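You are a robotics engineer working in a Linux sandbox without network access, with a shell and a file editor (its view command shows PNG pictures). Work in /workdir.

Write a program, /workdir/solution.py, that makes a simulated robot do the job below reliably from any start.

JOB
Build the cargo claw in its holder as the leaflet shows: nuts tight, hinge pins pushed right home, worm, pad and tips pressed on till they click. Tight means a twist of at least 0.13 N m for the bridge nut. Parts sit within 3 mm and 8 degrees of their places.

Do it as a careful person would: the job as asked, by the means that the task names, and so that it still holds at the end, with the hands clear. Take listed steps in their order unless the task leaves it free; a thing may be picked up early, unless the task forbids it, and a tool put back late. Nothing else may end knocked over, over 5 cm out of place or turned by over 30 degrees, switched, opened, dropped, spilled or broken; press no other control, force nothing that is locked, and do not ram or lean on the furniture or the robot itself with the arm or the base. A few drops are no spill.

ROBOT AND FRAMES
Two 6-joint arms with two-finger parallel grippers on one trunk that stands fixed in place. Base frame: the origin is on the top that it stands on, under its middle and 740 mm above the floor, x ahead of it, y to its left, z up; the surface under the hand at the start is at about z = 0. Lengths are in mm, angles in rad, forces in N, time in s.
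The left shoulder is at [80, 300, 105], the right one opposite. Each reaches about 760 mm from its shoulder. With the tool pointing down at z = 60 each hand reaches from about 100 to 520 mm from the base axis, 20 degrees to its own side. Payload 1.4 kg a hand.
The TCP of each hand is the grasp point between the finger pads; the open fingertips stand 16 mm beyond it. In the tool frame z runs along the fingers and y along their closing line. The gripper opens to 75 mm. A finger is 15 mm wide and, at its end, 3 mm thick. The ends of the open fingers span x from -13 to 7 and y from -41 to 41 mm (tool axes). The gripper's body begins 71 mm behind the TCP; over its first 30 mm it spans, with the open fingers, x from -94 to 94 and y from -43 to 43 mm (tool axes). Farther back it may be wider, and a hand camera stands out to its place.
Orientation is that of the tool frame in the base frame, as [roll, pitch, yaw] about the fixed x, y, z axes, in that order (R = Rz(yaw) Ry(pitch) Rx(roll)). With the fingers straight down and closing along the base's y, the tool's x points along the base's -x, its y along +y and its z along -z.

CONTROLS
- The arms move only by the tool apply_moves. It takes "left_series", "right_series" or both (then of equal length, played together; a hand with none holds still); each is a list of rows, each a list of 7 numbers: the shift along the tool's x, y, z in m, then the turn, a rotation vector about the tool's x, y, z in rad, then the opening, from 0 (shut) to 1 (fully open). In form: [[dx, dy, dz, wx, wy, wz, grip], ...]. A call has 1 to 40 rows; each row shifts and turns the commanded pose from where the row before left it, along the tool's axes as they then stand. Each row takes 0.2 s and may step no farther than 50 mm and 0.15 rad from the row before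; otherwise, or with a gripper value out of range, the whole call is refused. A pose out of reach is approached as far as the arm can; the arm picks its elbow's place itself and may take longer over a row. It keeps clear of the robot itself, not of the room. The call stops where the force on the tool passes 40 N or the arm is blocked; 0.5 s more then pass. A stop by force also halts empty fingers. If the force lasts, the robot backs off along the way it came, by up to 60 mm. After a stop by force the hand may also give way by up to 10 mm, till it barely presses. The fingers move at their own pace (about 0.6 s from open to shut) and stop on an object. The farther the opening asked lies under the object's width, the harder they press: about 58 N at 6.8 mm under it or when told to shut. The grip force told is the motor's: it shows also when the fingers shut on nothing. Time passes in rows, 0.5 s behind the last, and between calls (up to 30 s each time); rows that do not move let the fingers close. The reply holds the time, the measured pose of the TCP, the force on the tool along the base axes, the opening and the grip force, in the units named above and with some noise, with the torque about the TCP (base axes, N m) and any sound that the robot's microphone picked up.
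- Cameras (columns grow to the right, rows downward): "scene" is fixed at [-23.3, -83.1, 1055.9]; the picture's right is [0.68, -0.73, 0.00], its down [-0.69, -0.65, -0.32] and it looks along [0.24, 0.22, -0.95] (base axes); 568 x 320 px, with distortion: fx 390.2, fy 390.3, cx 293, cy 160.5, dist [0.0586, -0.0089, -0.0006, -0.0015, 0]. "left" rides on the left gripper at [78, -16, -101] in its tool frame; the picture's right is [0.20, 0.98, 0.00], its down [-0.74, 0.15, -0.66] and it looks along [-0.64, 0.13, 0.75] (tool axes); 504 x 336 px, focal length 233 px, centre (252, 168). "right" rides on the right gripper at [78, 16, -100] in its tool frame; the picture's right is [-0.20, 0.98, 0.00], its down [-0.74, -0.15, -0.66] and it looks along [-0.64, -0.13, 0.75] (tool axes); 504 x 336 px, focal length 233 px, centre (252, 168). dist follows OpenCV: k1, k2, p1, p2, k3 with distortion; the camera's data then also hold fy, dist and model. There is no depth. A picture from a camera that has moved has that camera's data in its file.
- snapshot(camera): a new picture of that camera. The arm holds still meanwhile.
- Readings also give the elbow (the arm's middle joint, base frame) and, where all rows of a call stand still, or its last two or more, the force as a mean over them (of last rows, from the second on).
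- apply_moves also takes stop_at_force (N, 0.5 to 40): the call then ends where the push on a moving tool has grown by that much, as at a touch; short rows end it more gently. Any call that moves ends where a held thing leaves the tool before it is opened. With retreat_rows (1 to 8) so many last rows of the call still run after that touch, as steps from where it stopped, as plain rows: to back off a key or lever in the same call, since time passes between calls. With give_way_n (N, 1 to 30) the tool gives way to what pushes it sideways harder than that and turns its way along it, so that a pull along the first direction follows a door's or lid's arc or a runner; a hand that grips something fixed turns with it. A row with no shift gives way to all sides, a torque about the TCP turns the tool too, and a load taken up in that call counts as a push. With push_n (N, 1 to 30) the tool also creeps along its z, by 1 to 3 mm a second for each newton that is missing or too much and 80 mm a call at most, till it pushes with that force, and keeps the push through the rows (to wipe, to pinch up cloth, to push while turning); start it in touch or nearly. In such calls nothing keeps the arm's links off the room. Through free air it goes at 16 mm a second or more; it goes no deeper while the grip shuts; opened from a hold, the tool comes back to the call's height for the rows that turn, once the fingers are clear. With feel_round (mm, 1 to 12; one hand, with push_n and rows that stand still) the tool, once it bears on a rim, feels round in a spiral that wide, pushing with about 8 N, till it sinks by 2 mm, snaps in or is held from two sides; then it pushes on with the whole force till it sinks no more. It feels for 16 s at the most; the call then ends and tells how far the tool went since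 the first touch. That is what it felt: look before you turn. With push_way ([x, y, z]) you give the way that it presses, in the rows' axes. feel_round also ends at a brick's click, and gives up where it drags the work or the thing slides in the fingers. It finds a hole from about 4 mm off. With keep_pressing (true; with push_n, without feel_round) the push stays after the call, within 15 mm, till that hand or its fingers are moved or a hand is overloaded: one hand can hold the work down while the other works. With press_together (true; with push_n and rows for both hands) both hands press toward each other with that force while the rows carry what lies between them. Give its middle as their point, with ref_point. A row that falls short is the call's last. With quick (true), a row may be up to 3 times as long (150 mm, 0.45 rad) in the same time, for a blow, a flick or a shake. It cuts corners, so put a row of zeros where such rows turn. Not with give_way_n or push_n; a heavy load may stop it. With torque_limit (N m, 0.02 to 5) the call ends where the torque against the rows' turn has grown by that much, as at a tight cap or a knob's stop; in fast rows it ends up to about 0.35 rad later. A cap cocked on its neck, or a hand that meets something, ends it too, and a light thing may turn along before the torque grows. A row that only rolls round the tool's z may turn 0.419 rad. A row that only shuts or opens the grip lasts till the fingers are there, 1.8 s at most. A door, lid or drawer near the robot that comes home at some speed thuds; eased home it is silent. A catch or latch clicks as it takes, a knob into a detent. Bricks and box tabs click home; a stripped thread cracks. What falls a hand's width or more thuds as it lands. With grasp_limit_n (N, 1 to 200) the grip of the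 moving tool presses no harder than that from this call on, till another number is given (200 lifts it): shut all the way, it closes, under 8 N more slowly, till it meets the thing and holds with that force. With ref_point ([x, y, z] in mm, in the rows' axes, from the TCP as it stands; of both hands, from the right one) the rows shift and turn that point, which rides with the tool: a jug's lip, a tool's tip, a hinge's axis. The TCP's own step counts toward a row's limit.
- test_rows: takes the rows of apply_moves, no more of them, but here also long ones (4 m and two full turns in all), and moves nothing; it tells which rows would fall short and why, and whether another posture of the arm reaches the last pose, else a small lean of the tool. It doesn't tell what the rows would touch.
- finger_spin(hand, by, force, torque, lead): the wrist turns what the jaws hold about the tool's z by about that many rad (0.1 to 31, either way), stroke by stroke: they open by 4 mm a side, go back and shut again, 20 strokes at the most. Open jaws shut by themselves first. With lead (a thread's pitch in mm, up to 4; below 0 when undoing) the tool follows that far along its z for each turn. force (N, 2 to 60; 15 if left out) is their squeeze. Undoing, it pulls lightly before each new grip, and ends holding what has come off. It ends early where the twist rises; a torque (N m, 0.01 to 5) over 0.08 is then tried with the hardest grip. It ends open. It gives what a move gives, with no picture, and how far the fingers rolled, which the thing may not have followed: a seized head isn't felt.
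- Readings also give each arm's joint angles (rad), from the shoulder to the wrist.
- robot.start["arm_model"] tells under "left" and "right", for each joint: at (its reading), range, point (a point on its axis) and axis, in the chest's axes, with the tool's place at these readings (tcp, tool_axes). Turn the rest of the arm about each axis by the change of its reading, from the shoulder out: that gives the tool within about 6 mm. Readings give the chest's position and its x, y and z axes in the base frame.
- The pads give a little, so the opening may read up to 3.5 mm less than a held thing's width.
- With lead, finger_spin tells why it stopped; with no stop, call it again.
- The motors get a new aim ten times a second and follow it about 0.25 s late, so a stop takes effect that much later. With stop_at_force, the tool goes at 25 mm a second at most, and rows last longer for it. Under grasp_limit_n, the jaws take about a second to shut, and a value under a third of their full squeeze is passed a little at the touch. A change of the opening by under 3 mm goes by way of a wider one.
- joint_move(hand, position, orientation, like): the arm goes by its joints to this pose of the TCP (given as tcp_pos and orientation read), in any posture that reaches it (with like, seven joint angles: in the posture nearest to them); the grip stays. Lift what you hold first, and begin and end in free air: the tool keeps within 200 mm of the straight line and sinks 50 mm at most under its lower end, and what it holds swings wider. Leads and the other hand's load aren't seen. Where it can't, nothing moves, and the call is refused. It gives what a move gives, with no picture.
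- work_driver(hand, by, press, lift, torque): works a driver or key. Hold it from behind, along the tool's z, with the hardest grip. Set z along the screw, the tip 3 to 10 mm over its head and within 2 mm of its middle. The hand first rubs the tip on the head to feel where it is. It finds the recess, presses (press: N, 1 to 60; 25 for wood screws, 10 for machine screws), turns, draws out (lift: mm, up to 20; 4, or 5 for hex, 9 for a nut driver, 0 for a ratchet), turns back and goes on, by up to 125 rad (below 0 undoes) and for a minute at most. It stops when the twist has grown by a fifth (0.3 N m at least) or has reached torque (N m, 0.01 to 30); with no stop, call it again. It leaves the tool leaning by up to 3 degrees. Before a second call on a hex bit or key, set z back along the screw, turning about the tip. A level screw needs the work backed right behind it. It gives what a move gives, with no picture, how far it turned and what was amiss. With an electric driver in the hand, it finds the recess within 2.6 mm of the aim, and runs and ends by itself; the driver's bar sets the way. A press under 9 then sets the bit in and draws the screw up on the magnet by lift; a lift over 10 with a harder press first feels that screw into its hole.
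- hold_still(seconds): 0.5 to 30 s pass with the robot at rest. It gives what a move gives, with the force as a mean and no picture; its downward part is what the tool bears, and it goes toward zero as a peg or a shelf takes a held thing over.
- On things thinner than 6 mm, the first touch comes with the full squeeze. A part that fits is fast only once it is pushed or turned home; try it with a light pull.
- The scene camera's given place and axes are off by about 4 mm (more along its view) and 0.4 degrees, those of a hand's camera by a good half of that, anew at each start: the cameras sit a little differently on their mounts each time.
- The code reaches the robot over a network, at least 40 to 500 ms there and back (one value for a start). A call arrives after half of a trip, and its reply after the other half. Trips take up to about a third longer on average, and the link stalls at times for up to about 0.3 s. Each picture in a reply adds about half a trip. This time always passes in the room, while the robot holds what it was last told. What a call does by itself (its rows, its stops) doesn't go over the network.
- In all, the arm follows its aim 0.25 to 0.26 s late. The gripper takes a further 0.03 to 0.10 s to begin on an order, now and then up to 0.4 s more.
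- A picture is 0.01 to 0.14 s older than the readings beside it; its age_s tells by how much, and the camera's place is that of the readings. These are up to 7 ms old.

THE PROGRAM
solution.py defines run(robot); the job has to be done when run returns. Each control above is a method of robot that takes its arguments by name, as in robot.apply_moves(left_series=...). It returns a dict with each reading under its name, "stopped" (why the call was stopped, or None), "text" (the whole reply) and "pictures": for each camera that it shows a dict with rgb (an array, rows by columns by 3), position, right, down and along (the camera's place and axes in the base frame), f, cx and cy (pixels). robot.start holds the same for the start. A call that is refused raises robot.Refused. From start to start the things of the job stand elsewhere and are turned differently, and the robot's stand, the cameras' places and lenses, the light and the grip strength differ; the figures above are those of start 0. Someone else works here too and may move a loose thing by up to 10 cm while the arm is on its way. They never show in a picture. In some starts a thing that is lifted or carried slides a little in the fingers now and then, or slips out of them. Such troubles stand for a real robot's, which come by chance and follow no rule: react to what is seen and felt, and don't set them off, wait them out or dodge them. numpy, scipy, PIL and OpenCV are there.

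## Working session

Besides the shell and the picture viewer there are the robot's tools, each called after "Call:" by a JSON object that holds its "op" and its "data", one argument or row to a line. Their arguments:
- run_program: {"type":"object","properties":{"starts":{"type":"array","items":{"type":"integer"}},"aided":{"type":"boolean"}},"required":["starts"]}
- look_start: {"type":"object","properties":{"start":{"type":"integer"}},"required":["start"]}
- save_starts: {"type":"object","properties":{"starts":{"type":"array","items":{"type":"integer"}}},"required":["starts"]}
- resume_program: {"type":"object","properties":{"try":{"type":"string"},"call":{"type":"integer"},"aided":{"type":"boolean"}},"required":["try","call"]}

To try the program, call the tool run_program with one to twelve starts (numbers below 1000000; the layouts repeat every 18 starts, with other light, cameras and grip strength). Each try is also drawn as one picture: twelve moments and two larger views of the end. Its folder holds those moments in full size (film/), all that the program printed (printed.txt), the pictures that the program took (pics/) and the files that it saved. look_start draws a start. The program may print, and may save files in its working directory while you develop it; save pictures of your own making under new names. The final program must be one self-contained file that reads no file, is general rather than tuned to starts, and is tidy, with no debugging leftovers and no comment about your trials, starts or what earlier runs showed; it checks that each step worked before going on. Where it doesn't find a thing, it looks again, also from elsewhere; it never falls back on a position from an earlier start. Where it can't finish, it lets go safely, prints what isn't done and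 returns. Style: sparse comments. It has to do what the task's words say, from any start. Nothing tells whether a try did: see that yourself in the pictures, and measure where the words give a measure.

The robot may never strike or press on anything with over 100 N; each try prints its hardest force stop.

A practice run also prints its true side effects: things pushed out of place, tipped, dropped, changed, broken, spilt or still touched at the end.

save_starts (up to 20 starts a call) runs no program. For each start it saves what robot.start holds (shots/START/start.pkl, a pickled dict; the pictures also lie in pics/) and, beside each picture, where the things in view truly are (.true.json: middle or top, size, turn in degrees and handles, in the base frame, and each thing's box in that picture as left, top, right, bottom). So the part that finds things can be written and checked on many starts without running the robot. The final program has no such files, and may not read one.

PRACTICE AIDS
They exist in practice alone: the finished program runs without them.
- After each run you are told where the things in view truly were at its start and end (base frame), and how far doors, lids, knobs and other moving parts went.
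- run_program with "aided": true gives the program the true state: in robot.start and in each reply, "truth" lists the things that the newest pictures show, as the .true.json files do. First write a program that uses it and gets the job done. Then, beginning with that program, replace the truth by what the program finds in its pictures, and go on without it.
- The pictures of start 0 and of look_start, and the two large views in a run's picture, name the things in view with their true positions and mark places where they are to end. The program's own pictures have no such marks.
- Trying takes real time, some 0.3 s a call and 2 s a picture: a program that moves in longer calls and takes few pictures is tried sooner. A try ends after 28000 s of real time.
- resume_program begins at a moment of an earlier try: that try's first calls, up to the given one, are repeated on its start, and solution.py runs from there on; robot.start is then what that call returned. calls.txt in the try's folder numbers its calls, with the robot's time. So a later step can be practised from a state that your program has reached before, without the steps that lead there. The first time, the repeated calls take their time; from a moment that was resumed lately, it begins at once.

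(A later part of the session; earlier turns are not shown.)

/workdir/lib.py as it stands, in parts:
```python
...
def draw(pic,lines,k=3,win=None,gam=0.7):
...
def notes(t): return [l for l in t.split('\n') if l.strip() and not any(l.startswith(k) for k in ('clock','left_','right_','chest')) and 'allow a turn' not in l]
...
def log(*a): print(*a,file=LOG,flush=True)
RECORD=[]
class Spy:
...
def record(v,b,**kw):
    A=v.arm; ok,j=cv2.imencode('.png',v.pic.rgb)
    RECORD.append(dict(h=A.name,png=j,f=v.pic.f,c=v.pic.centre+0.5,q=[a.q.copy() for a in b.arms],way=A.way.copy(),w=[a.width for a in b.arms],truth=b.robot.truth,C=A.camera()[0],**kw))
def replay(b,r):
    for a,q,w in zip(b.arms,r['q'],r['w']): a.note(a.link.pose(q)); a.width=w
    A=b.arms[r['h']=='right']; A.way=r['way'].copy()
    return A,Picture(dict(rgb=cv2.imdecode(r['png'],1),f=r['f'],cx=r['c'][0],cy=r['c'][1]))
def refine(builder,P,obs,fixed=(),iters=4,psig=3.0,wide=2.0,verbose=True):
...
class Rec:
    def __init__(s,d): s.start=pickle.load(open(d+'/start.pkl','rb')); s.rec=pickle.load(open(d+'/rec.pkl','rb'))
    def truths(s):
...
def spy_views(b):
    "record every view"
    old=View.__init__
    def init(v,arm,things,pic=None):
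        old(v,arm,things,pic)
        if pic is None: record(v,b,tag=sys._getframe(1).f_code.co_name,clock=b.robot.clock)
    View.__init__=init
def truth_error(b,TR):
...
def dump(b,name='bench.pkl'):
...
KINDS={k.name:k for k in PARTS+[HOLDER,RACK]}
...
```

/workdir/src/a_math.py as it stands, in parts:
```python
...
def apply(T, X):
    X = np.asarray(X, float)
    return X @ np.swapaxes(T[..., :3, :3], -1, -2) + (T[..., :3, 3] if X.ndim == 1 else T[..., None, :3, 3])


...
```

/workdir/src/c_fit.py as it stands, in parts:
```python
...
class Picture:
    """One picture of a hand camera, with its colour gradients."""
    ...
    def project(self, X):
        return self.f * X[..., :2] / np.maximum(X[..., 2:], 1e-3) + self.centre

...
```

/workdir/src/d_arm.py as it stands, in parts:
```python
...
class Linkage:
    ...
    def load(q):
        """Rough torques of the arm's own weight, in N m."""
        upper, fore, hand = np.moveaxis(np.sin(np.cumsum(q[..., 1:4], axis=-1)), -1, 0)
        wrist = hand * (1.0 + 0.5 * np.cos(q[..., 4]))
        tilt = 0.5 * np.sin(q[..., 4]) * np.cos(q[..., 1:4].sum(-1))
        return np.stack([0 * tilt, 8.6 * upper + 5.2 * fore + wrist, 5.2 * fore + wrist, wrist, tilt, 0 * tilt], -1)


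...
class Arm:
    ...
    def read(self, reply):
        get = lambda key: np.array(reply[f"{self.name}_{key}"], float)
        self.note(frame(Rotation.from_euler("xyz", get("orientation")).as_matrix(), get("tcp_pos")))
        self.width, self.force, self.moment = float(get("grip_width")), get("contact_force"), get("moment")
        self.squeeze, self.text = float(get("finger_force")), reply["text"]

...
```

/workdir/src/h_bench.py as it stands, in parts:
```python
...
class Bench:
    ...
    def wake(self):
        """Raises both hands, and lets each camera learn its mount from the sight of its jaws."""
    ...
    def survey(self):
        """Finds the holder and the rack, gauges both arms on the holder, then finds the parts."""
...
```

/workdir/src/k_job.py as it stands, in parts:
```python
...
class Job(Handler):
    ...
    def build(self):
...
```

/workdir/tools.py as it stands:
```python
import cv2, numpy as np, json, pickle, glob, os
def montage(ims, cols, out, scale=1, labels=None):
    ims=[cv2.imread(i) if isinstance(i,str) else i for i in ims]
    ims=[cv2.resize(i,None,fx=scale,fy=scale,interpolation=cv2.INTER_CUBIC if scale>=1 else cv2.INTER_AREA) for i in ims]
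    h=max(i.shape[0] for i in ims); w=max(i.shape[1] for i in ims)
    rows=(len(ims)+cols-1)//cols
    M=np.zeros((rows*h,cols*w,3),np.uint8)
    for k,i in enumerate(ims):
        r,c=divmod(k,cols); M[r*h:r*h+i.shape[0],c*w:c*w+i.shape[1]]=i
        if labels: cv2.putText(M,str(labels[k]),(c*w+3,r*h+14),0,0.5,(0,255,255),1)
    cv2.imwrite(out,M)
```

```bash
cd /workdir && ls runs/010_start0/pics | head -12; df -h . | tail -1; du -sh runs; python - <<'E'
p='/workdir/lib.py'; s=open(p).read()
s=s.replace("A=v.arm; ok,j=cv2.imencode('.png',v.pic.rgb)\n","A=v.arm; os.makedirs('mine',exist_ok=True); j=os.path.abspath('mine/%03d.png'%len(RECORD)); cv2.imwrite(j,v.pic.rgb[:,:,::-1],[cv2.IMWRITE_PNG_COMPRESSION,1])\n")
s=s.replace("rgb=cv2.imdecode(r['png'],1),","rgb=rgb_of(r),")
s+='''
def rgb_of(r): return cv2.imread(r['png'])[:,:,::-1].copy() if isinstance(r['png'],str) else cv2.imdecode(r['png'],1)
def pic_of(r): return Picture(dict(rgb=rgb_of(r),f=r['f'],cx=r['c'][0],cy=r['c'][1]))
'''
open(p,'w').write(s)
E
cat > solution.py <<'E'
import sys; sys.path.insert(0,'/workdir')
from lib import *
import traceback
def run(robot):
    robot=Spy(robot); b=Job(robot); pickle.dump(robot.start,open('start.pkl','wb')); spy_views(b)
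    try:
        b.wake(); b.survey(); dump(b)
        log('SURVEY',robot.clock,[a.name for a in b.hands],b.ends,{k.name:len(b.all(k)) for k in PARTS if len(b.all(k))!=k.count},truth_error(b,[t for r in RECORD for t in r['truth'] or []]))
        b.build()
    except Exception: log(traceback.format_exc()[-600:], [notes(a.text) for a in b.arms])
    log('END',robot.clock,len(RECORD),time.process_time())
    pickle.dump(RECORD,open('rec.pkl','wb')); dump(b,'end.pkl')
E
cat > v.py <<'E'
"v.py run idx,idx,.. [zoom]: pictures with fitted outlines about the held part"
from lib import *
d=glob.glob('runs/'+sys.argv[1])[0]; R=pickle.load(open(d+'/rec.pkl','rb')); r0=float(sys.argv[3]) if len(sys.argv)>3 else 70; ims=[]
for i in sys.argv[2].split(','):
    plain=i.endswith('p'); i=int(i.rstrip('p')); r=R[i]; pic=pic_of(r); F=r.get('fits',[])
    F0=[f for f in F if f[0]!='holder']
    c=pic.project(apply(F0[0][1],KINDS[F0[0][0]].middle)) if F0 and r0<160 else pic.centre
    im=draw(pic,[] if plain else [(f[3],f[4]) for f in F],190/r0,(c[0]-r0,c[1]-r0,2*r0,2*r0))[:378,:378].copy() if r0<160 else draw(pic,[] if plain else [(f[3],f[4]) for f in F],1.5)
    cv2.putText(im,str(i),(5,20),0,0.7,(0,0,255),2); ims.append(im)
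n=min(len(ims),4 if r0<160 else 2)
while len(ims)%n: ims.append(0*ims[0])
cv2.imwrite('v/a.png',np.vstack([np.hstack(ims[k:k+n]) for k in range(0,len(ims),n)]))
E
```

```text
000_left.json
000_left.png
000_right.json
000_right.png
000_scene.json
000_scene.png
005_left.json
005_left.png
007_left.json
007_left.png
009_left.json
009_left.png
/dev/vda        252G  2.0G   80G   3% /
589M	runs
```

Call:
{"op": "run_program", "data": {
  "starts": [0,1,13],
  "aided": true
}}

```text
start 0: the program ran to its end; ended at 762 s after 444 calls; force stops 0; side effects: grab worm is still touched; picture: runs/011_start0/film.png
truly, at the start (base frame, mm): claw servo middle [158.0, 52.0, 22.0], turned -138.0 degrees; bronze bush middle [269.0, 33.0, 5.0], turned -163.0 degrees; bearing bridge middle [124.0, -173.0, 9.0], turned 23.0 degrees; toothed finger middle [389.0, 438.0, 61.0], turned -13.0 degrees; hinge pin middle [220.0, 476.0, 6.0], turned -69.0 degrees; toothed finger middle [376.0, 381.0, 61.0], turned -13.0 degrees; toothed finger middle [362.0, 325.0, 61.0], turned -13.0 degrees; hinge pin middle [229.0, 324.0, 6.0], turned -104.0 degrees; toothed finger middle [349.0, 268.0, 61.0], turned -13.0 degrees; hinge pin middle [140.0, 211.0, 6.0], turned -85.0 degrees; worm gear middle [206.0, -102.0, 16.0], turned 67.0 degrees; bridge nut middle [265.0, -74.0, 7.0], turned 100.0 degrees; bridge nut middle [323.0, -150.0, 7.0], turned -178.0 degrees; palm pad middle [247.0, -314.0, 8.0], turned -115.0 degrees; rubber tip middle [284.0, -24.0, 10.0], turned 68.0 degrees; rubber tip middle [324.0, -55.0, 10.0], turned 103.0 degrees
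truly, at the end (base frame, mm): claw servo middle [326.0, 143.0, 36.0], turned -91.0 degrees; bronze bush middle [269.0, 33.0, 5.0], turned -163.0 degrees; bearing bridge middle [124.0, -173.0, 9.0], turned 23.0 degrees; toothed finger middle [394.0, 435.0, 61.0], turned -15.0 degrees; toothed finger middle [379.0, 379.0, 61.0], turned -15.0 degrees; toothed finger middle [364.0, 323.0, 61.0], turned -15.0 degrees; hinge pin middle [229.0, 324.0, 6.0], turned -104.0 degrees; toothed finger middle [395.0, 256.0, 32.0], turned -9.0 degrees; hinge pin middle [140.0, 211.0, 6.0], turned -85.0 degrees; worm gear middle [329.0, 133.0, 79.0], turned 144.0 degrees; bridge nut middle [265.0, -74.0, 7.0], turned 100.0 degrees; bridge nut middle [323.0, -150.0, 7.0], turned -178.0 degrees; palm pad middle [247.0, -314.0, 8.0], turned -115.0 degrees; rubber tip middle [284.0, -24.0, 10.0], turned 68.0 degrees; rubber tip middle [324.0, -55.0, 10.0], turned 103.0 degrees; rubber tip middle [407.0, -156.0, 10.0], turned -36.0 degrees

start 1: the program ran to its end; ended at 129 s after 84 calls; force stops 0; side effects: grab servo is still touched; picture: runs/011_start1/film.png
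truly, at the start (base frame, mm): claw servo middle [103.0, -516.0, 22.0], turned 142.0 degrees; bronze bush middle [173.0, -606.0, 5.0], turned -163.0 degrees; bearing bridge middle [298.0, -531.0, 9.0], turned -170.0 degrees; toothed finger middle [413.0, -63.0, 61.0], turned -24.0 degrees; hinge pin middle [146.0, -108.0, 6.0], turned -80.0 degrees; toothed finger middle [389.0, -115.0, 61.0], turned -24.0 degrees; hinge pin middle [220.0, -102.0, 6.0], turned -67.0 degrees; toothed finger middle [366.0, -168.0, 61.0], turned -24.0 degrees; hinge pin middle [152.0, -178.0, 6.0], turned -110.0 degrees; toothed finger middle [342.0, -221.0, 61.0], turned -24.0 degrees; hinge pin middle [216.0, -179.0, 6.0], turned -98.0 degrees; worm gear middle [384.0, -634.0, 16.0], turned -25.0 degrees; bridge nut middle [207.0, -559.0, 7.0], turned -142.0 degrees; bridge nut middle [236.0, -632.0, 7.0], turned 121.0 degrees; palm pad middle [340.0, -729.0, 8.0], turned 49.0 degrees; rubber tip middle [396.0, -566.0, 10.0], turned 16.0 degrees
truly, at the end (base frame, mm): claw servo middle [103.0, -518.0, 44.0], turned 142.0 degrees; bronze bush middle [173.0, -606.0, 5.0], turned -163.0 degrees; bearing bridge middle [298.0, -531.0, 9.0], turned -170.0 degrees; toothed finger middle [413.0, -63.0, 61.0], turned -24.0 degrees; hinge pin middle [146.0, -108.0, 6.0], turned -80.0 degrees; toothed finger middle [389.0, -115.0, 61.0], turned -24.0 degrees; toothed finger middle [366.0, -168.0, 61.0], turned -24.0 degrees; hinge pin middle [152.0, -178.0, 6.0], turned -110.0 degrees; toothed finger middle [342.0, -221.0, 61.0], turned -24.0 degrees; hinge pin middle [216.0, -179.0, 6.0], turned -98.0 degrees; worm gear middle [384.0, -634.0, 16.0], turned -25.0 degrees; bridge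 nut middle [207.0, -559.0, 7.0], turned -142.0 degrees; bridge nut middle [236.0, -632.0, 7.0], turned 121.0 degrees; palm pad middle [340.0, -729.0, 8.0], turned 49.0 degrees; rubber tip middle [430.0, -466.0, 10.0], turned -169.0 degrees; rubber tip middle [396.0, -566.0, 10.0], turned 16.0 degrees

start 13: the program ran to its end; ended at 704 s after 550 calls; force stops 0; side effects: none; picture: runs/011_start13/film.png
truly, at the start (base frame, mm): claw servo middle [201.0, 70.0, 22.0], turned -67.0 degrees; bronze bush middle [232.0, -80.0, 5.0], turned 39.0 degrees; bearing bridge middle [578.0, -188.0, 9.0], turned -73.0 degrees; toothed finger middle [393.0, 413.0, 61.0], turned -17.0 degrees; hinge pin middle [238.0, 329.0, 6.0], turned -69.0 degrees; toothed finger middle [376.0, 358.0, 61.0], turned -17.0 degrees; hinge pin middle [342.0, 165.0, 6.0], turned -89.0 degrees; toothed finger middle [360.0, 302.0, 61.0], turned -17.0 degrees; hinge pin middle [177.0, 218.0, 6.0], turned -114.0 degrees; toothed finger middle [343.0, 246.0, 61.0], turned -17.0 degrees; hinge pin middle [148.0, 133.0, 6.0], turned -68.0 degrees; worm gear middle [425.0, -110.0, 16.0], turned 105.0 degrees; bridge nut middle [374.0, -226.0, 7.0], turned 172.0 degrees; bridge nut middle [249.0, -264.0, 7.0], turned -144.0 degrees; palm pad middle [327.0, -219.0, 8.0], turned -85.0 degrees; rubber tip middle [489.0, -83.0, 10.0], turned -27.0 degrees
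truly, at the end (base frame, mm): claw servo middle [326.0, 44.0, 36.0], turned -90.0 degrees; bronze bush middle [273.0, 226.0, 8.0], turned 131.0 degrees; bearing bridge middle [326.0, 34.0, 86.0], turned -90.0 degrees; toothed finger middle [393.0, 413.0, 61.0], turned -17.0 degrees; hinge pin middle [238.0, 329.0, 6.0], turned -69.0 degrees; toothed finger middle [376.0, 358.0, 61.0], turned -17.0 degrees; hinge pin middle [343.0, 168.0, 6.0], turned -120.0 degrees; toothed finger middle [360.0, 302.0, 61.0], turned -17.0 degrees; hinge pin middle [177.0, 218.0, 6.0], turned -114.0 degrees; toothed finger middle [343.0, 246.0, 61.0], turned -17.0 degrees; hinge pin middle [148.0, 133.0, 6.0], turned -68.0 degrees; worm gear middle [326.0, 34.0, 68.0], turned 76.0 degrees; bridge nut middle [319.0, -4.0, 23.0], turned 163.0 degrees; bridge nut middle [304.0, 46.0, 34.0], turned -74.0 degrees; palm pad middle [326.0, 34.0, 97.0], turned -70.0 degrees; rubber tip middle [489.0, -83.0, 10.0], turned -27.0 degrees
```

```bash
cd /workdir; grep -v "^search" runs/011_start13/log.txt | cut -c1-210 | head -150
```

```text
  travel right [20.0]
  travel right [20.0]
  travel right [20.0]
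  travel right [20.0]
  travel right [20.0]
  travel right [20.0]
  travel left [20.0]
  travel left [20.0, 20.0]
  travel left [20.0, 20.0]
  travel left [10.0]
  travel left [20.0]
  travel right [20.0]
  travel right [20.0, 20.0]
  travel right [20.0]
  travel right [20.0, 20.0]
  travel right [20.0]
SURVEY 89.3 ['left', 'right'] [-495.0, 595.0] {} holder@[326  33]/-0 tip@[ 519 -239]/49 tip@[ 437 -175]/6 tip@[ 318 -109]/51 pin e7 y-1 pin e4 y-1 rack@[370 331]/163
MOVE 89 servo left 6.7 [200.  70.  22.] -> [326.  33.  27.] lean 45 [ 0.  5. 34.] [ 0.    0.   27.06]
  travel right [20.0]
  travel left [10.0]
SETBACK the servo is not where it was
  travel left [10.0, 20.0]
MOVE 106 servo left 6.3 [202.  70.  22.] -> [326.  33.  27.] lean 45 [ 0.  5. 34.] [ 0.    0.   27.06]
  travel left [10.0]
    #23 servo:0.72/3.2 
    #24 servo:0.74/2.4 
    #25 servo:0.74/2.3 
  at grip [ 0.46 -0.04  0.62  0.93  0.42 -0.2 ]
  closed 19.2 57.1 [0.5 0.7 0. ]
    #26 servo:0.72/2.9 [20.12  0.49 26.99]
    #27 servo:0.73/1.2 [20.08  0.51 26.86]
  carry 4.5 [-0.55  0.06  1.63  1.    0.66  0.85] [ 2.5  2.5  2.5  2.5  2.5  2.5  2.5  5.  10.  10. ] [ 0.    0.   27.92]
  travel left [5.0, 10.0]
    #28 servo:0.71/1.4 holder:0.72/1.9 [20.07  0.55 26.65]
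    #29 servo:0.63/1.3 holder:0.66/0.9 [20.32  0.6  26.53]
  align (np.float64(7.925672499282873), array([-2.69,  1.84,  0.  ])) [-1.13 -0.61 -0.08]
    #30 servo:0.63/1.1 holder:0.68/1.4 [20.26  0.65 26.61]
  align (np.float64(9.357105635186501), array([ 0.3 ,  1.93, -0.  ])) [-0.38 -0.53 -0.5 ]
    #31 servo:0.63/2.9 holder:0.66/1.6 [19.68  0.65 26.57]
  align (np.float64(9.93682435840464), array([ 0.78,  0.78, -0.  ])) [0.51 0.13 0.28]
    #32 servo:0.64/0.7 holder:0.66/1.1 [19.79  0.67 26.53]
  align (np.float64(9.013001432018807), array([-1.33,  2.18,  0.  ])) [ 0.17 -0.29  0.26]
  aligned 9.677631328565756 [-1.13  1.22  0.  ] blind -1.31 [-0.4  0.4 -0.2]
  went (np.float64(8.758843150211673), array([ 0.43, -0.11, -0.  ])) [0.1 0.5 3.8]
  shove 5 (np.float64(7.804741065681915), array([ 0.23,  0.74, -0.  ])) [-1.   0.3  7.3] 0
    #33 servo:0.72/1.4 holder:0.67/3.9 [19.48  0.69 26.53]
  in? 8.582393295205243 [ 0.42  0.01 -0.  ] blind 0.02
    #34 servo:0.62/1.4 holder:0.68/3.3 [19.79  0.72 26.47]
  align (np.float64(9.47695863705971), array([-0.69,  4.05,  0.  ])) [-1.03 -0.42 -0.6 ]
    #35 servo:0.66/1.6 holder:0.68/0.8 [19.54  0.7  26.4 ]
  align (np.float64(10.339090432446852), array([-1.15,  0.66,  0.  ])) [-0.43 -0.04 -0.16]
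    #36 servo:0.65/1.0 holder:0.67/0.6 [19.4   0.7  26.33]
  align (np.float64(10.386479834572077), array([-0.46,  0.67,  0.  ])) [-0.19  0.35  0.24]
    #37 servo:0.62/1.2 holder:0.68/1.5 [19.33  0.74 26.26]
  align (np.float64(10.118754554110138), array([-0.96,  1.09,  0.  ])) [-0.14  0.25  0.1 ]
  aligned 10.966963458193806 [-0.25  0.32  0.  ] blind -0.34 [-0.8  1.2 -1.3]
  went (np.float64(8.57875149458632), array([ 1.84, -1.83, -0.  ])) [-0.3  1.   6.6]
  shove 5 (np.float64(8.226295503554029), array([ 1.78, -1.  , -0.  ])) [ 0.6 -0.9  7.6] 0
    #38 servo:0.67/0.7 holder:0.68/4.0 [19.36  0.77 26.31]
  in? 8.223445239039739 [ 1.81 -1.37 -0.  ] blind 1.52
    #39 servo:0.62/1.0 holder:0.68/1.6 [19.56  0.77 26.3 ]
  align (np.float64(8.621596059218485), array([-1.58,  0.75,  0.  ])) [-0.58 -0.15 -0.05]
    #40 servo:0.63/0.3 holder:0.68/2.2 [19.61  0.76 26.28]
  align (np.float64(8.688332556842324), array([-1.32,  0.49,  0.  ])) [-0.52 -0.11 -0.04]
    #41 servo:0.63/0.5 holder:0.67/1.7 [19.64  0.75 26.24]
  align (np.float64(8.796263906082084), array([-0.53,  0.32,  0.  ])) [-0.48  0.18  0.13]
    #42 servo:0.63/0.3 holder:0.68/1.9 [19.64  0.75 26.21]
  align (np.float64(8.95818411129879), array([-0.93, -0.45,  0.  ])) [-0.27  0.1   0.21]
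  aligned 9.880530059931456 [-0.16 -0.75  0.  ] blind 0.74 [ 0.8 -1.   0. ]
  went (np.float64(8.633760880860201), array([ 1.23, -2.1 , -0.  ])) [-0.5  0.1  4.2]
  shove 5 (np.float64(7.902021678058462), array([ 0.89, -1.53, -0.  ])) [-0.1 -0.6  7.5] 0
    #43 servo:0.67/0.4 holder:0.67/3.9 [19.54  0.78 26.25]
  in? 8.07589594396202 [ 1.53 -1.41 -0.  ] blind 1.54
    #44 servo:0.61/1.4 holder:0.66/2.0 [19.86  0.73 26.12]
  align (np.float64(8.576620761532018), array([-3.72,  2.45,  0.  ])) [-0.73 -0.41  0.36]
    #45 servo:0.62/1.2 holder:0.67/0.9 [20.02  0.78 26.21]
  align (np.float64(9.37808152797947), array([-0.55,  2.45,  0.  ])) [-0.52 -0.01 -0.  ]
    #46 servo:0.62/0.9 holder:0.67/1.3 [20.05  0.79 26.34]
  align (np.float64(9.528239588284734), array([-0.65,  2.15,  0.  ])) [-0.55 -0.04 -0.01]
    #47 servo:0.61/0.7 holder:0.66/1.1 [20.07  0.8  26.43]
  align (np.float64(9.45428440619939), array([-0.63,  2.11,  0.  ])) [-0.65 -0.02 -0.01]
  aligned 10.206459194803882 [-0.21  1.29  0.  ] blind -1.30 [ 0.  -0.2 -0.2]
  went (np.float64(9.023936241897056), array([ 2.45, -1.07, -0.  ])) [0.1 1.1 4.8]
  shove 5 (np.float64(8.283427160267996), array([ 1.7 , -0.69, -0.  ])) [-1.   0.4  6.9] 0
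    #48 servo:0.69/2.8 holder:0.67/2.9 [19.51  0.82 26.37]
  in? 8.49556168244053 [ 1.66 -1.04 -0.  ] blind 1.18
    #49 servo:0.62/0.5 holder:0.67/2.8 [19.61  0.83 26.36]
  align (np.float64(10.245831245030525), array([-0.21,  1.62,  0.  ])) [-0.25 -0.23 -0.09]
    #50 servo:0.63/0.8 holder:0.67/1.1 [19.52  0.8  26.31]
  align (np.float64(9.94677269789474), array([-0.35,  0.85,  0.  ])) [-0.29 -0.05  0.02]
    #51 servo:0.63/0.4 holder:0.68/1.3 [19.48  0.81 26.27]
  align (np.float64(10.08951322923372), array([-0.19,  0.86,  0.  ])) [-0.23 -0.03  0.02]
    #52 servo:0.63/0.6 holder:0.68/1.1 [19.45  0.8  26.21]
  align (np.float64(10.244147131491241), array([-0.12,  0.77,  0.  ])) [-0.13 -0.02 -0.  ]
  aligned 10.804301390005591 [ 0.69  0.17 -0.  ] blind -0.11 [-0.9 -0.2 -1.8]
  went (np.float64(8.786120552563807), array([ 1.8 , -0.59, -0.  ])) [-1.1  1.3  5.3]
  shove 5 (np.float64(8.081597925829232), array([ 1.44,  0.3 , -0.  ])) [-0.3 -0.6  7.4] 0
    #53 servo:0.67/0.6 holder:0.66/4.1 [19.41  0.83 26.23]
  in? 8.049586761485617 [ 1.46  0.16 -0.  ] blind -0.03
    #54 servo:0.62/0.7 holder:0.67/3.2 [19.59  0.82 26.18]
  align (np.float64(8.713786756535136), array([-1.84,  1.23,  0.  ])) [-0.43 -0.34 -0.1 ]
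    #55 servo:0.62/0.8 holder:0.68/2.8 [19.72  0.83 26.21]
  align (np.float64(8.647351232252882), array([-1.68,  1.08,  0.  ])) [-0.62 -0.33 -0.17]
    #56 servo:0.62/0.5 holder:0.66/1.1 [19.79  0.81 26.23]
  align (np.float64(9.030017862698475), array([-1.14,  0.54,  0.  ])) [-0.46  0.17  0.6 ]
    #57 servo:0.62/0.6 holder:0.65/3.8 [19.78  0.81 26.31]
  align (np.float64(9.550657260576504), array([-1.73, -0.2 ,  0.  ])) [-0.21 -0.03  0.73]
  aligned 10.285034556463954 [-0.03  0.56  0.  ] blind -0.56 [0.2 0.7 0. ]
  went (np.float64(9.378475360371574), array([ 2.21, -0.86, -0.  ])) [-0.1  1.2  3.4]
  shove 5 (np.float64(8.507815469309193), array([ 1.83, -0.42, -0.  ])) [-0.1  0.3  7.1] 0
    #58 servo:0.68/2.3 holder:0.66/3.3 [19.37  0.82 26.23]
  in? 8.566364904294884 [ 1.38 -0.45 -0.  ] blind 0.57
    #59 servo:0.61/0.7 holder:0.67/3.1 [19.52  0.82 26.21]
  align (np.float64(8.724521914207651), array([-1.87,  0.93,  0.  ])) [-0.52 -0.84 -0.38]
    #60 servo:0.63/0.5 holder:0.67/1.6 [19.47  0.77 26.18]
  align (np.float64(9.57688294256393), array([-0.55, -1.69,  0.  ])) [-0.05 -0.37 -0.15]
    #61 servo:0.63/0.6 holder:0.67/1.5 [19.46  0.77 26.1 ]
  align (np.float64(9.640134968462453), array([-0.63, -1.71,  0.  ])) [ 0.04 -0.39 -0.15]
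    #62 servo:0.63/0.6 holder:0.67/1.5 [19.48  0.75 26.01]
  align (np.float64(9.506506604123611), array([-0.66, -1.48,  0.  ])) [ 0.07 -0.42 -0.17]
  aligned 10.037136413136729 [ 0.37 -1.86 -0.  ] blind 1.89 [-0.8  0.3 -0.9]
  went (np.float64(8.290506271844682), array([ 1.37, -2.93, -0.  ])) [-0.5  0.1  3.2]
  shove 5 (np.float64(0.8038440311891362), array([ 0.89, -1.29, -0.  ])) [ 1.4 -2.7  0.8] 0
    #63 servo:0.70/0.7 holder:0.68/5.2! [19.43  0.79 26.03]
  in? -0.7291361706645078 [ 0.84 -0.16 -0.  ] blind 0.24
    #64 servo:0.71/0.7 holder:0.68/5.2! [19.28  0.86 26.15]
  home (np.float64(-0.8661888663881158), array([ 0.91, -0.34, -0.  ]))
    #65 holder:0.70/3.4 servo:0.57/1.1 
  released servo True [-0.19 -1.03 -0.04  0.04  0.36  0.71] [{'centre': [325.0, 43.0, 36.0], 'yaw': -90.0, 'foot_top_z': [14.0, 58.0]}]
CHECKPOINT 239 304.9 cpu 17
MOVE 305 worm right 2.7 [ 426. -111.   16.] -> [326.  32.  52.] lean 20 [-0.  0. 17.] [ 0.    0.   31.49]
  travel left [2.5]
  travel right [10.0]
    #67 worm:0.71/1.9 
    #68 worm:0.69/2.0 
    #69 worm:0.68/2.8 
  at grip [-0.72  0.03  0.43 -0.15 -0.46 -0.23]
  closed 21.6 57.0 [-0.4 -0.2  0.2]
    #70 worm:0.72/1.7 [ 7.24 -0.08 14.57]
    #71 worm:0.73/1.8 [ 7.61 -0.05 14.35]
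  carry 1.4 [0.96 0.47 1.1  1.3  0.35 0.86] [10. 10. 10. 10. 10. 10. 10. 10. 10. 10.] [ 0.    0.   32.57]
  travel right [5.0, 5.0]
    #72 worm:0.70/2.4 holder:0.76/3.0 servo:0.57/3.6 [ 7.92  0.03 14.14]
    #73 worm:0.69/1.8 holder:0.75/3.1 servo:0.55/1.9 [ 8.18  0.05 13.88]
  align (np.float64(4.8597415871809995), array([-0.71, -0.67, -0.01])) [ 0.55 -1.08  0.18]
    #74 worm:0.68/1.0 holder:0.75/1.8 servo:0.56/1.5 [ 8.22  0.04 13.84]
  align (np.float64(7.8893936857793125), array([-0.07,  0.3 ,  0.  ])) [ 0.22 -0.98  0.29]
    #75 worm:0.69/1.7 holder:0.75/0.9 servo:0.59/1.3 [ 8.31  0.02 13.74]
  align (np.float64(7.996991637907981), array([ 0.33, -0.13,  0.  ])) [ 0.6  -1.17  0.52]
    #76 worm:0.68/0.7 holder:0.74/1.4 servo:0.60/0.9 [ 8.38  0.03 13.63]
```

```bash
cd /workdir && cat > lg <<'E'
#!/bin/bash
# lg run from [n] [extra-exclude]
f=$(ls -d runs/$1)/log.txt
sed -n "/$2/,\$p" $f | grep -v -E "^search|^  align \(|^    #|^  travel${4:+|$4}" | sed -E "s/np.float64//g; s/array//g; s/([0-9]\.[0-9])[0-9]+/\1/g; s/[][(),']/ /g; s/ +/ /g; s/-0\. /0 /g" | cut -c1-${W:-170} | head -${3:-60}
E
chmod +x lg; ./lg 011_start13 "MOVE 305" 95
```

```text
MOVE 305 worm right 2.7 426. -111. 16. -> 326. 32. 52. lean 20 0 0. 17. 0. 0. 31.4 
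 at grip -0.7 0.0 0.4 -0.1 -0.4 -0.2 
 closed 21.6 57.0 -0.4 -0.2 0.2 
 carry 1.4 0.9 0.4 1.1 1.3 0.3 0.8 10. 10. 10. 10. 10. 10. 10. 10. 10. 10. 0. 0. 32.5 
 aligned 8.5 -0.1 -0.0 0 blind -0.0 -0.9 0. -1.1 
 went 2.2 -0.5 -0.8 -0.0 0.4 0.6 -0.1 
 in? 2.3 -0.9 -0.1 -0.0 blind -0.9
 NOTE right heard: snap 
 shove 6 0.2 -2.5 -1.0 -0.0 0.5 -0.3 8.7 0
 shove 11 -0.8 -3.3 -1.4 -0.0 0.5 1. 15.8 0
 shove 17 -2.9 -5.3 -2.7 -0.1 1.3 0.9 21. 0
 shove 24 -6.9 -6.7 -4.2 -0.1 0. 0.3 27. 0
 shove 31 -9.2 -7.7 -4.7 -0.2 1.2 -0.1 31. 0
 home -9.4 -8.5 -4.1 -0.2 
 released worm True -0.1 -1.2 0.6 -1.1 1.8 0. { centre : 325.0 33.0 68.0 yaw : 75.0 foot_top_z : 52.0 84.0 } 
CHECKPOINT 294 376.1 cpu 20
MOVE 376 bush right 4.9 232. -81. 5. -> 326. 33. 74. lean 5 0. 0. 9.5 0. 0. 15.8 
 at grip -2.4 -0.3 -0.6 0.3 -0.9 0.4 
 closed 14.4 56.7 0.3 -0.5 0.4 
 carry 4.6 0.7 0.4 1.0 1.5 -0.0 2. 5. 10. 10. 10. 10. 20. 20. 20. 20. 20. 0. 0. 15.8 
 aligned 12.8 -0.0 0.2 0.0 blind -0.2 -1.2 -1.6 -0.2 
 went 7.9 0.2 0.3 0 0.6 -0.3 1. 
 shove 5 6.8 0.0 -0.8 -0.0 -0.1 -0.5 4.7 0
 in? 7.7 1.0 0.7 -0.0 blind -0.7
 drive 8.4 1.1 1.6 -0.0 1.5 -0.8 6.8 
 shove 6 7.1 0.7 0.2 -0.0 0. -0.7 7.3 0
 shove 11 6.3 -0.0 -0.6 -0.0 -0.3 -0.4 12.6 0
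 shove 17 3.8 -1.6 -1.9 0.0 0.7 -0.1 19.4 0
 shove 24 -0.9 -2.9 -2.3 0.0 0.8 0.2 25.6 0
 home -0.9 -3.1 -1.4 0.0 
 released bush False 0. 0. 0. 0. 0. 0. 
CHECKPOINT 348 437.6 cpu 24
MOVE 438 bridge right 4.3 578. -189. 9. -> 325. 33. 77. lean 30 0. 0. 9.8 0. 0. 25.1 
 at grip 0.6 0.1 0.2 0.4 -0.3 -0.2 
 closed 21.8 57.2 0.4 -0.1 0.4 
 carry 2.2 1.0 0.4 1.0 1.3 0.4 0.9 10. 10. 20. 20. 20. 20. 20. 20. 20. 20. 0. 0. 25.8 
 aligned 23.0 -0.0 -0.0 0 blind -0.0 -0.5 -0.5 -0.3 
 went 17.0 -0.1 -0.8 0 0.7 0.2 0.3 
 in? 16.8 0.2 -0.3 0 blind 0.3
 drive 10.2 0.5 -0.6 0 1. 0.8 1.1 
 drive 2.1 0.1 -1.1 0 -0.3 0.4 0.8 
 shove 6 -0.1 -0.7 -1.4 0. -0.2 0.4 5.7 0
 home 0.2 0.1 -0.4 0 
 released bridge True -0.0 -0.2 0.4 -0.4 -0.4 -0.0 { centre : 325.0 33.0 86.0 yaw : -91.0 foot_top_z : 77.0 95.0 } 
CHECKPOINT 397 498.3 cpu 27
 costs 3.7 8.6 3.7 8.8 
MOVE 498 nut right 8.6 373. -227. 7. -> 352. 33. 88. lean 20 0 0. 12. 0. 0. 18.5 
 at grip 0.4 -0.0 0.1 -0.0 0.3 0.0 
 closed 15.6 57.2 0.2 0.2 -0.1 
 carry 1.4 0.8 0.5 0.8 1.4 0.1 0.2 10. 10. 20. 20. 20. 20. 20. 20. 20. 20. 0. 0. 18.8 
 shove 3 8.8 -0.7 -0.7 0. 1.1 0.3 5.9 0
 nut 9.3 -0.4 -0.2 0. 0.8 0.5 0.9 1.3 0.1 0.2 
 spin 568.0 the grip shut on nothing fingers rolled: 1.0 strokes: 1 stopped: the grip shut on nothing 2.3 7.5 -2.3 0 1.0 0.3 1.2 1.2 0.1 -1.7 4.3
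 released nut False 0. 0. 0. 0. 0. 0. 
CHECKPOINT 444 572.1 cpu 31
MOVE 572 nut right 3.7 248. -263. 7. -> 298. 33. 88. lean 0 0. 0. 12. 0. 0. 17.0 
 at grip -0.3 0.4 1.1 -0.3 0.7 0.1 
 closed 15.6 56.9 0.7 0.3 -0.1 
 carry 2.7 0.8 0.4 0.9 1.7 0.0 1.8 10. 10. 20. 0. 0. 18.4 
 shove 3 9.0 2.2 0.9 0 -0.4 0.7 3.2 0
 nut 8.9 1.8 2.3 0 0.8 0.4 0.9 1.6 0.0 1.8 
 spin 630.8 the arm has no room for the strokes fingers rolled: 0.0 strokes: 0 stopped: the arm has no room for the strokes 9.5 1.4 2.1 0 0.8 0.5 0.9 1.6 0.0 1.8 16.1
 released nut False 0. 0. 0. 0. 0. 0. 
CHECKPOINT 494 635.1 cpu 35
MOVE 635 pad right 3.7 326. -220. 8. -> 325. 33. 89. lean 25 0. 0. 10. 0. 0. 22.7 
 at grip -0.0 0.5 0.7 0.1 0.2 0.3 
 closed 20.4 56.8 -0.4 -0.4 0. 
 carry 2.0 0.9 0.3 1.1 1.1 0.1 0.0 5. 5. 10. 10. 20. 20. 20. 20. 20. 20. 0. 0. 23.6 
 aligned 6.2 0.3 0.4 0. blind 0.5 -0.2 1.5 -0.3 
 went 0.1 1.1 1.5 0.0 0.8 0. 2. 
 in? 0.0 1.3 1.4 0.0 blind 1.9
 NOTE right heard: snap 
 shove 6 -1.4 -0.0 0.3 0. 1. 0.1 8. 0
 shove 11 -2.4 -0.9 0.2 -0.0 0.3 0. 14.9 0
 shove 17 -3.8 -2.6 -0.6 -0.0 -0.5 -1.2 20.6 0
 shove 24 -10.5 -4.2 -2.7 -0.0 0.5 -1.6 26. 0
 NOTE right stops so far: 1 stopped in row 4 right hand : the arm was blocked; the commanded pose is now the measured one 
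 shove 31 -2.5 -1.3 0.6 -0.0 -1.1 -0.1 4.7 0
 home -0.5 1.2 1.0 0.0 
 NOTE right stops so far: 1 
 NOTE right stops so far: 1 
 NOTE right stops so far: 1 
 released pad True 0.3 0.6 0.1 0.5 1.2 0. { centre : 326.0 34.0 97.0 yaw : -70.0 foot_top_z : 89.0 105.0 } 
CHECKPOINT 550 703.4 cpu 39
 costs 40.0 40.0 5.2 3.0 40.0 40.0 5.3 3.0 40.0 40.0 5.4 2.9 7.3 40.0 5.8 2.9 
 relay inf inf inf 
Traceback most recent call last :
 File "solution.py" line 9 in run
 b.build 
 ~~~~~~~^^
 File "/workdir/src/k_job.py" line 77 in build
 fingers = self.fill Seat FINGER holder clevis @ shift HINGE 0 0 51.6 22 for clevis in CLEVISES 
 File "/workdir/src/k_job.py" line 61 in fill
 raise RuntimeError "no plan" 
RuntimeError: no plan
```

View /workdir/runs/011_start13/film.png

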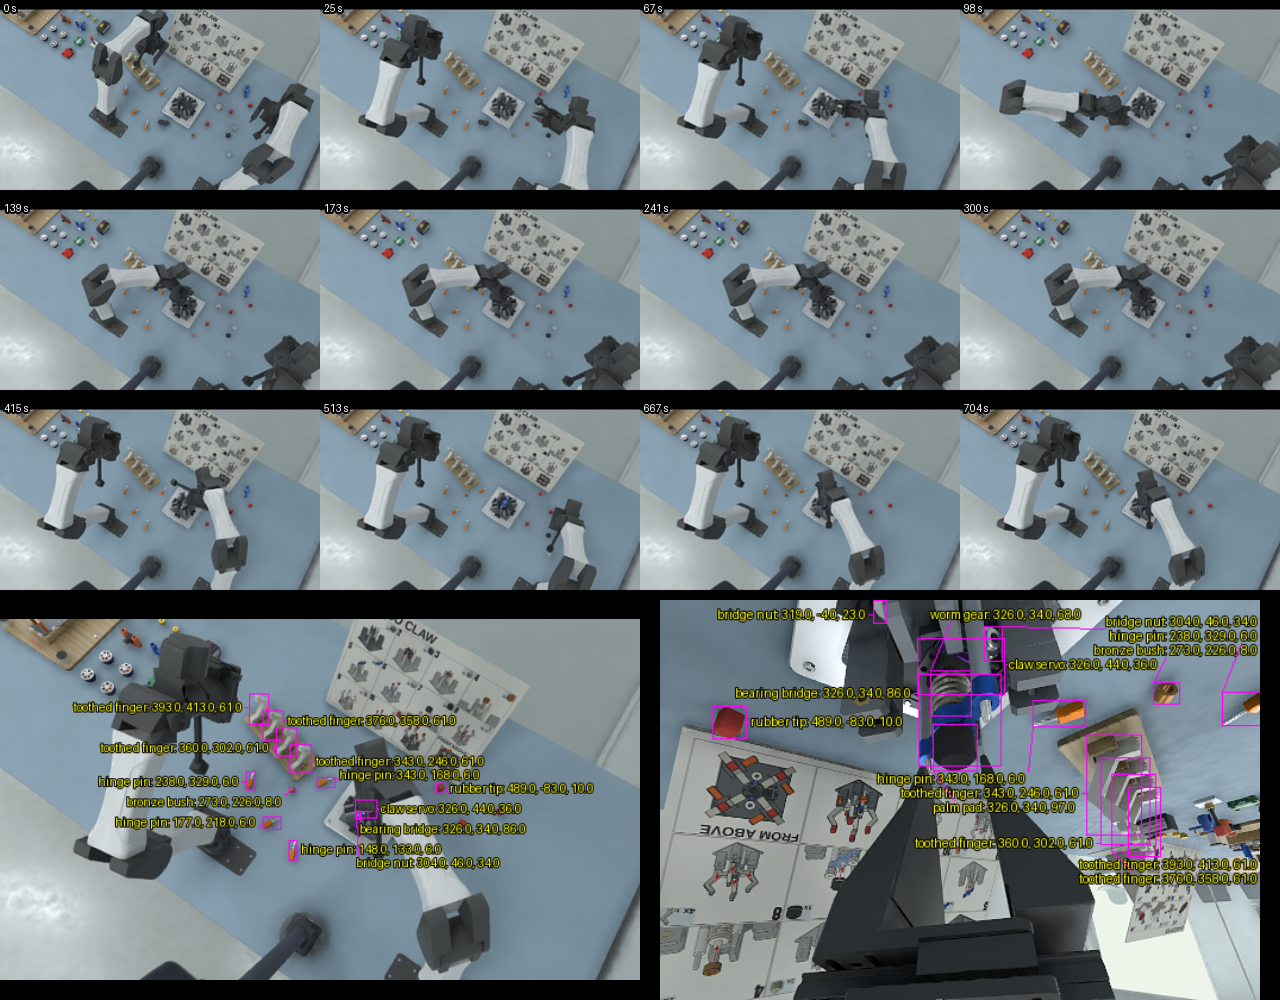

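```bash
cd /workdir && python v.py 011_start13 52,53,63,53p,65,76,76p,79 65; sed -n "/MOVE 376/,/MOVE 438/p" runs/011_start13/log.txt | grep -E "#|align" | sed -E "s/np.float64//g; s/array//g; s/([0-9]\.[0-9][0-9])[0-9]+/\1/g; s/[][(),']/ /g; s/ +/ /g"
```

```text
 #81 bush:0.77/2.3 
 #82 bush:0.78/2.1 
 #83 bush:0.79/1.9 
 #84 bush:0.77/1.6 1.37 -0.11 9.97 
 #85 bush:0.78/0.9 1.2 -0.17 10.17 
 #86 bush:0.72/1.0 holder:0.74/3.6 worm:0.75/1.7 servo:0.54/5.3! 1.24 -0.19 9.97 
 #87 bush:0.68/1.0 holder:0.74/2.7 worm:0.81/1.2 servo:0.50/5.9! 1.24 -0.22 10.07 
 align 11.17 1.41 0.91 -0.03 0.26 0.68 -0.16 
 #88 bush:0.68/0.9 holder:0.73/1.2 worm:0.82/0.8 servo:0.49/6.3! 1.13 -0.24 10.28 
 align 12.84 -0.05 0.24 0.01 -0.12 -0.19 0.14 
 aligned 12.84 -0.05 0.24 0.01 blind -0.24 -1.2 -1.6 -0.2 
 #89 bush:0.72/0.9 holder:0.73/3.9 worm:0.81/0.8 servo:0.49/6.1! 1.08 -0.28 10.26 
 #90 bush:0.69/0.5 holder:0.46/11.3! worm:0.41/6.4! servo:0.50/7.3! 1.19 -0.31 10.03 
 #91 holder:0.74/2.9 bush:0.47/4.1! 
```

View /workdir/v/a.png

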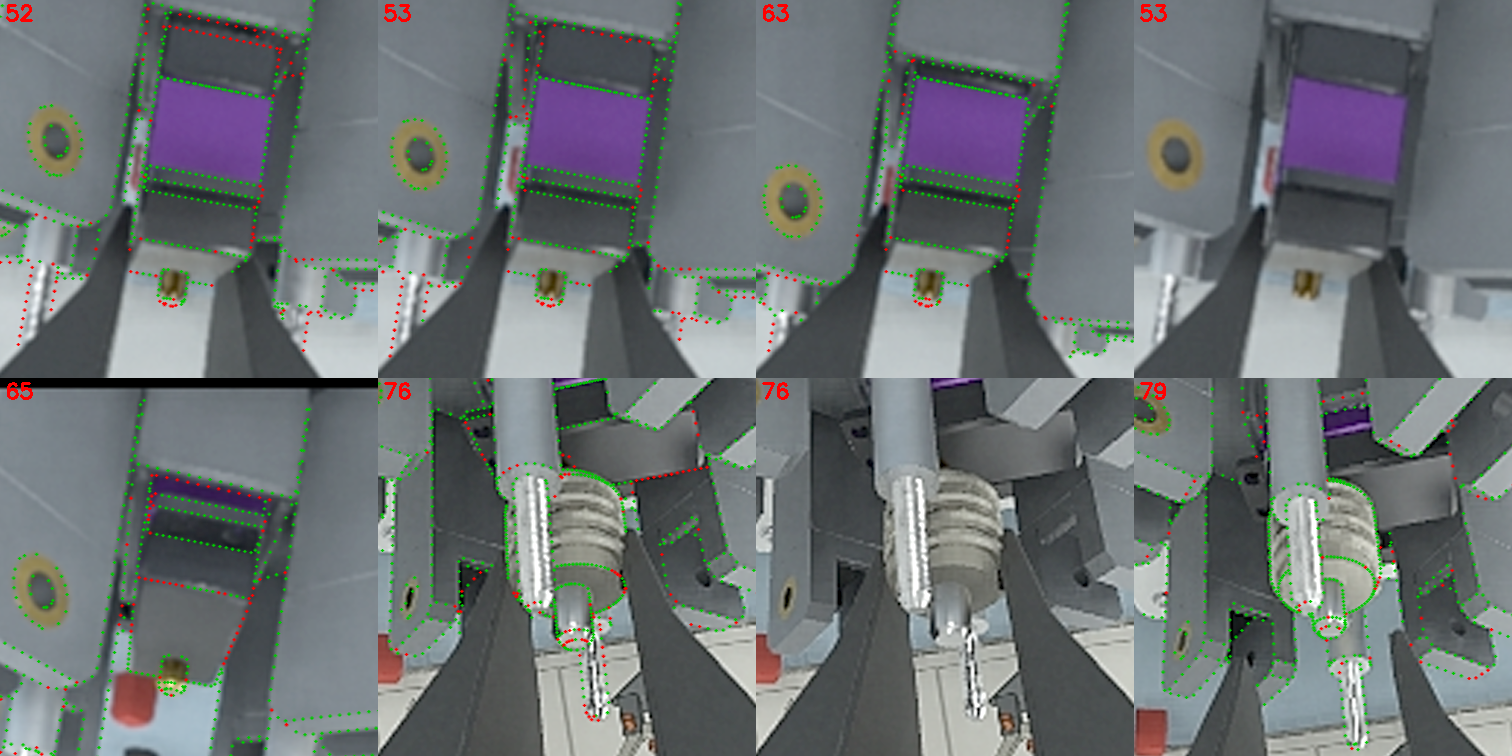

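```bash
cd /workdir && sed -n "/MOVE 498/,/MOVE 572/p" runs/011_start13/log.txt | grep -E "#" | cut -c1-120; python v.py 011_start13 84p,88,88p,89,89p,90p,91p,108p 42
```

```text
    #107 nut:0.85/1.6 
    #108 nut:0.85/2.2 
    #109 nut:0.83/1.4 [ 3.31 -0.08 11.23]
    #110 nut:0.80/0.8 [ 3.45 -0.08 11.19]
    #111 nut:0.82/1.4 holder:0.73/1.2 bush:0.00/0.0! bridge:0.74/1.1 worm:0.83/0.7 servo:0.54/5.3! [ 3.19 -0.11 11.43]
    #112 nut:0.83/0.8 holder:0.72/1.6 bush:0.00/0.0! bridge:0.71/0.6 worm:0.86/0.6 servo:0.57/5.1! [ 3.06 -0.13 11.6 ]
    #113 nut:0.83/0.5 holder:0.70/0.9 bush:0.00/0.0! bridge:0.70/0.5 worm:0.85/0.6 servo:0.56/4.4 [ 3.04 -0.14 11.68]
    #114 nut:0.82/0.5 holder:0.71/1.2 bush:0.00/0.0! bridge:0.72/0.6 worm:0.84/0.6 servo:0.58/3.6 [ 2.96 -0.16 11.78]
    #115 nut:0.82/0.6 holder:0.73/1.7 bush:0.00/0.0! bridge:0.72/0.8 worm:0.85/0.9 servo:0.51/3.3 [ 2.97 -0.16 11.82]
    #116 nut:0.81/0.6 holder:0.73/1.2 bush:0.00/0.0! bridge:0.75/0.7 worm:0.80/0.6 servo:0.59/4.1 [ 3.02 -0.19 11.8 ]
    #117 holder:0.73/3.8 nut:0.52/4.0! 
```

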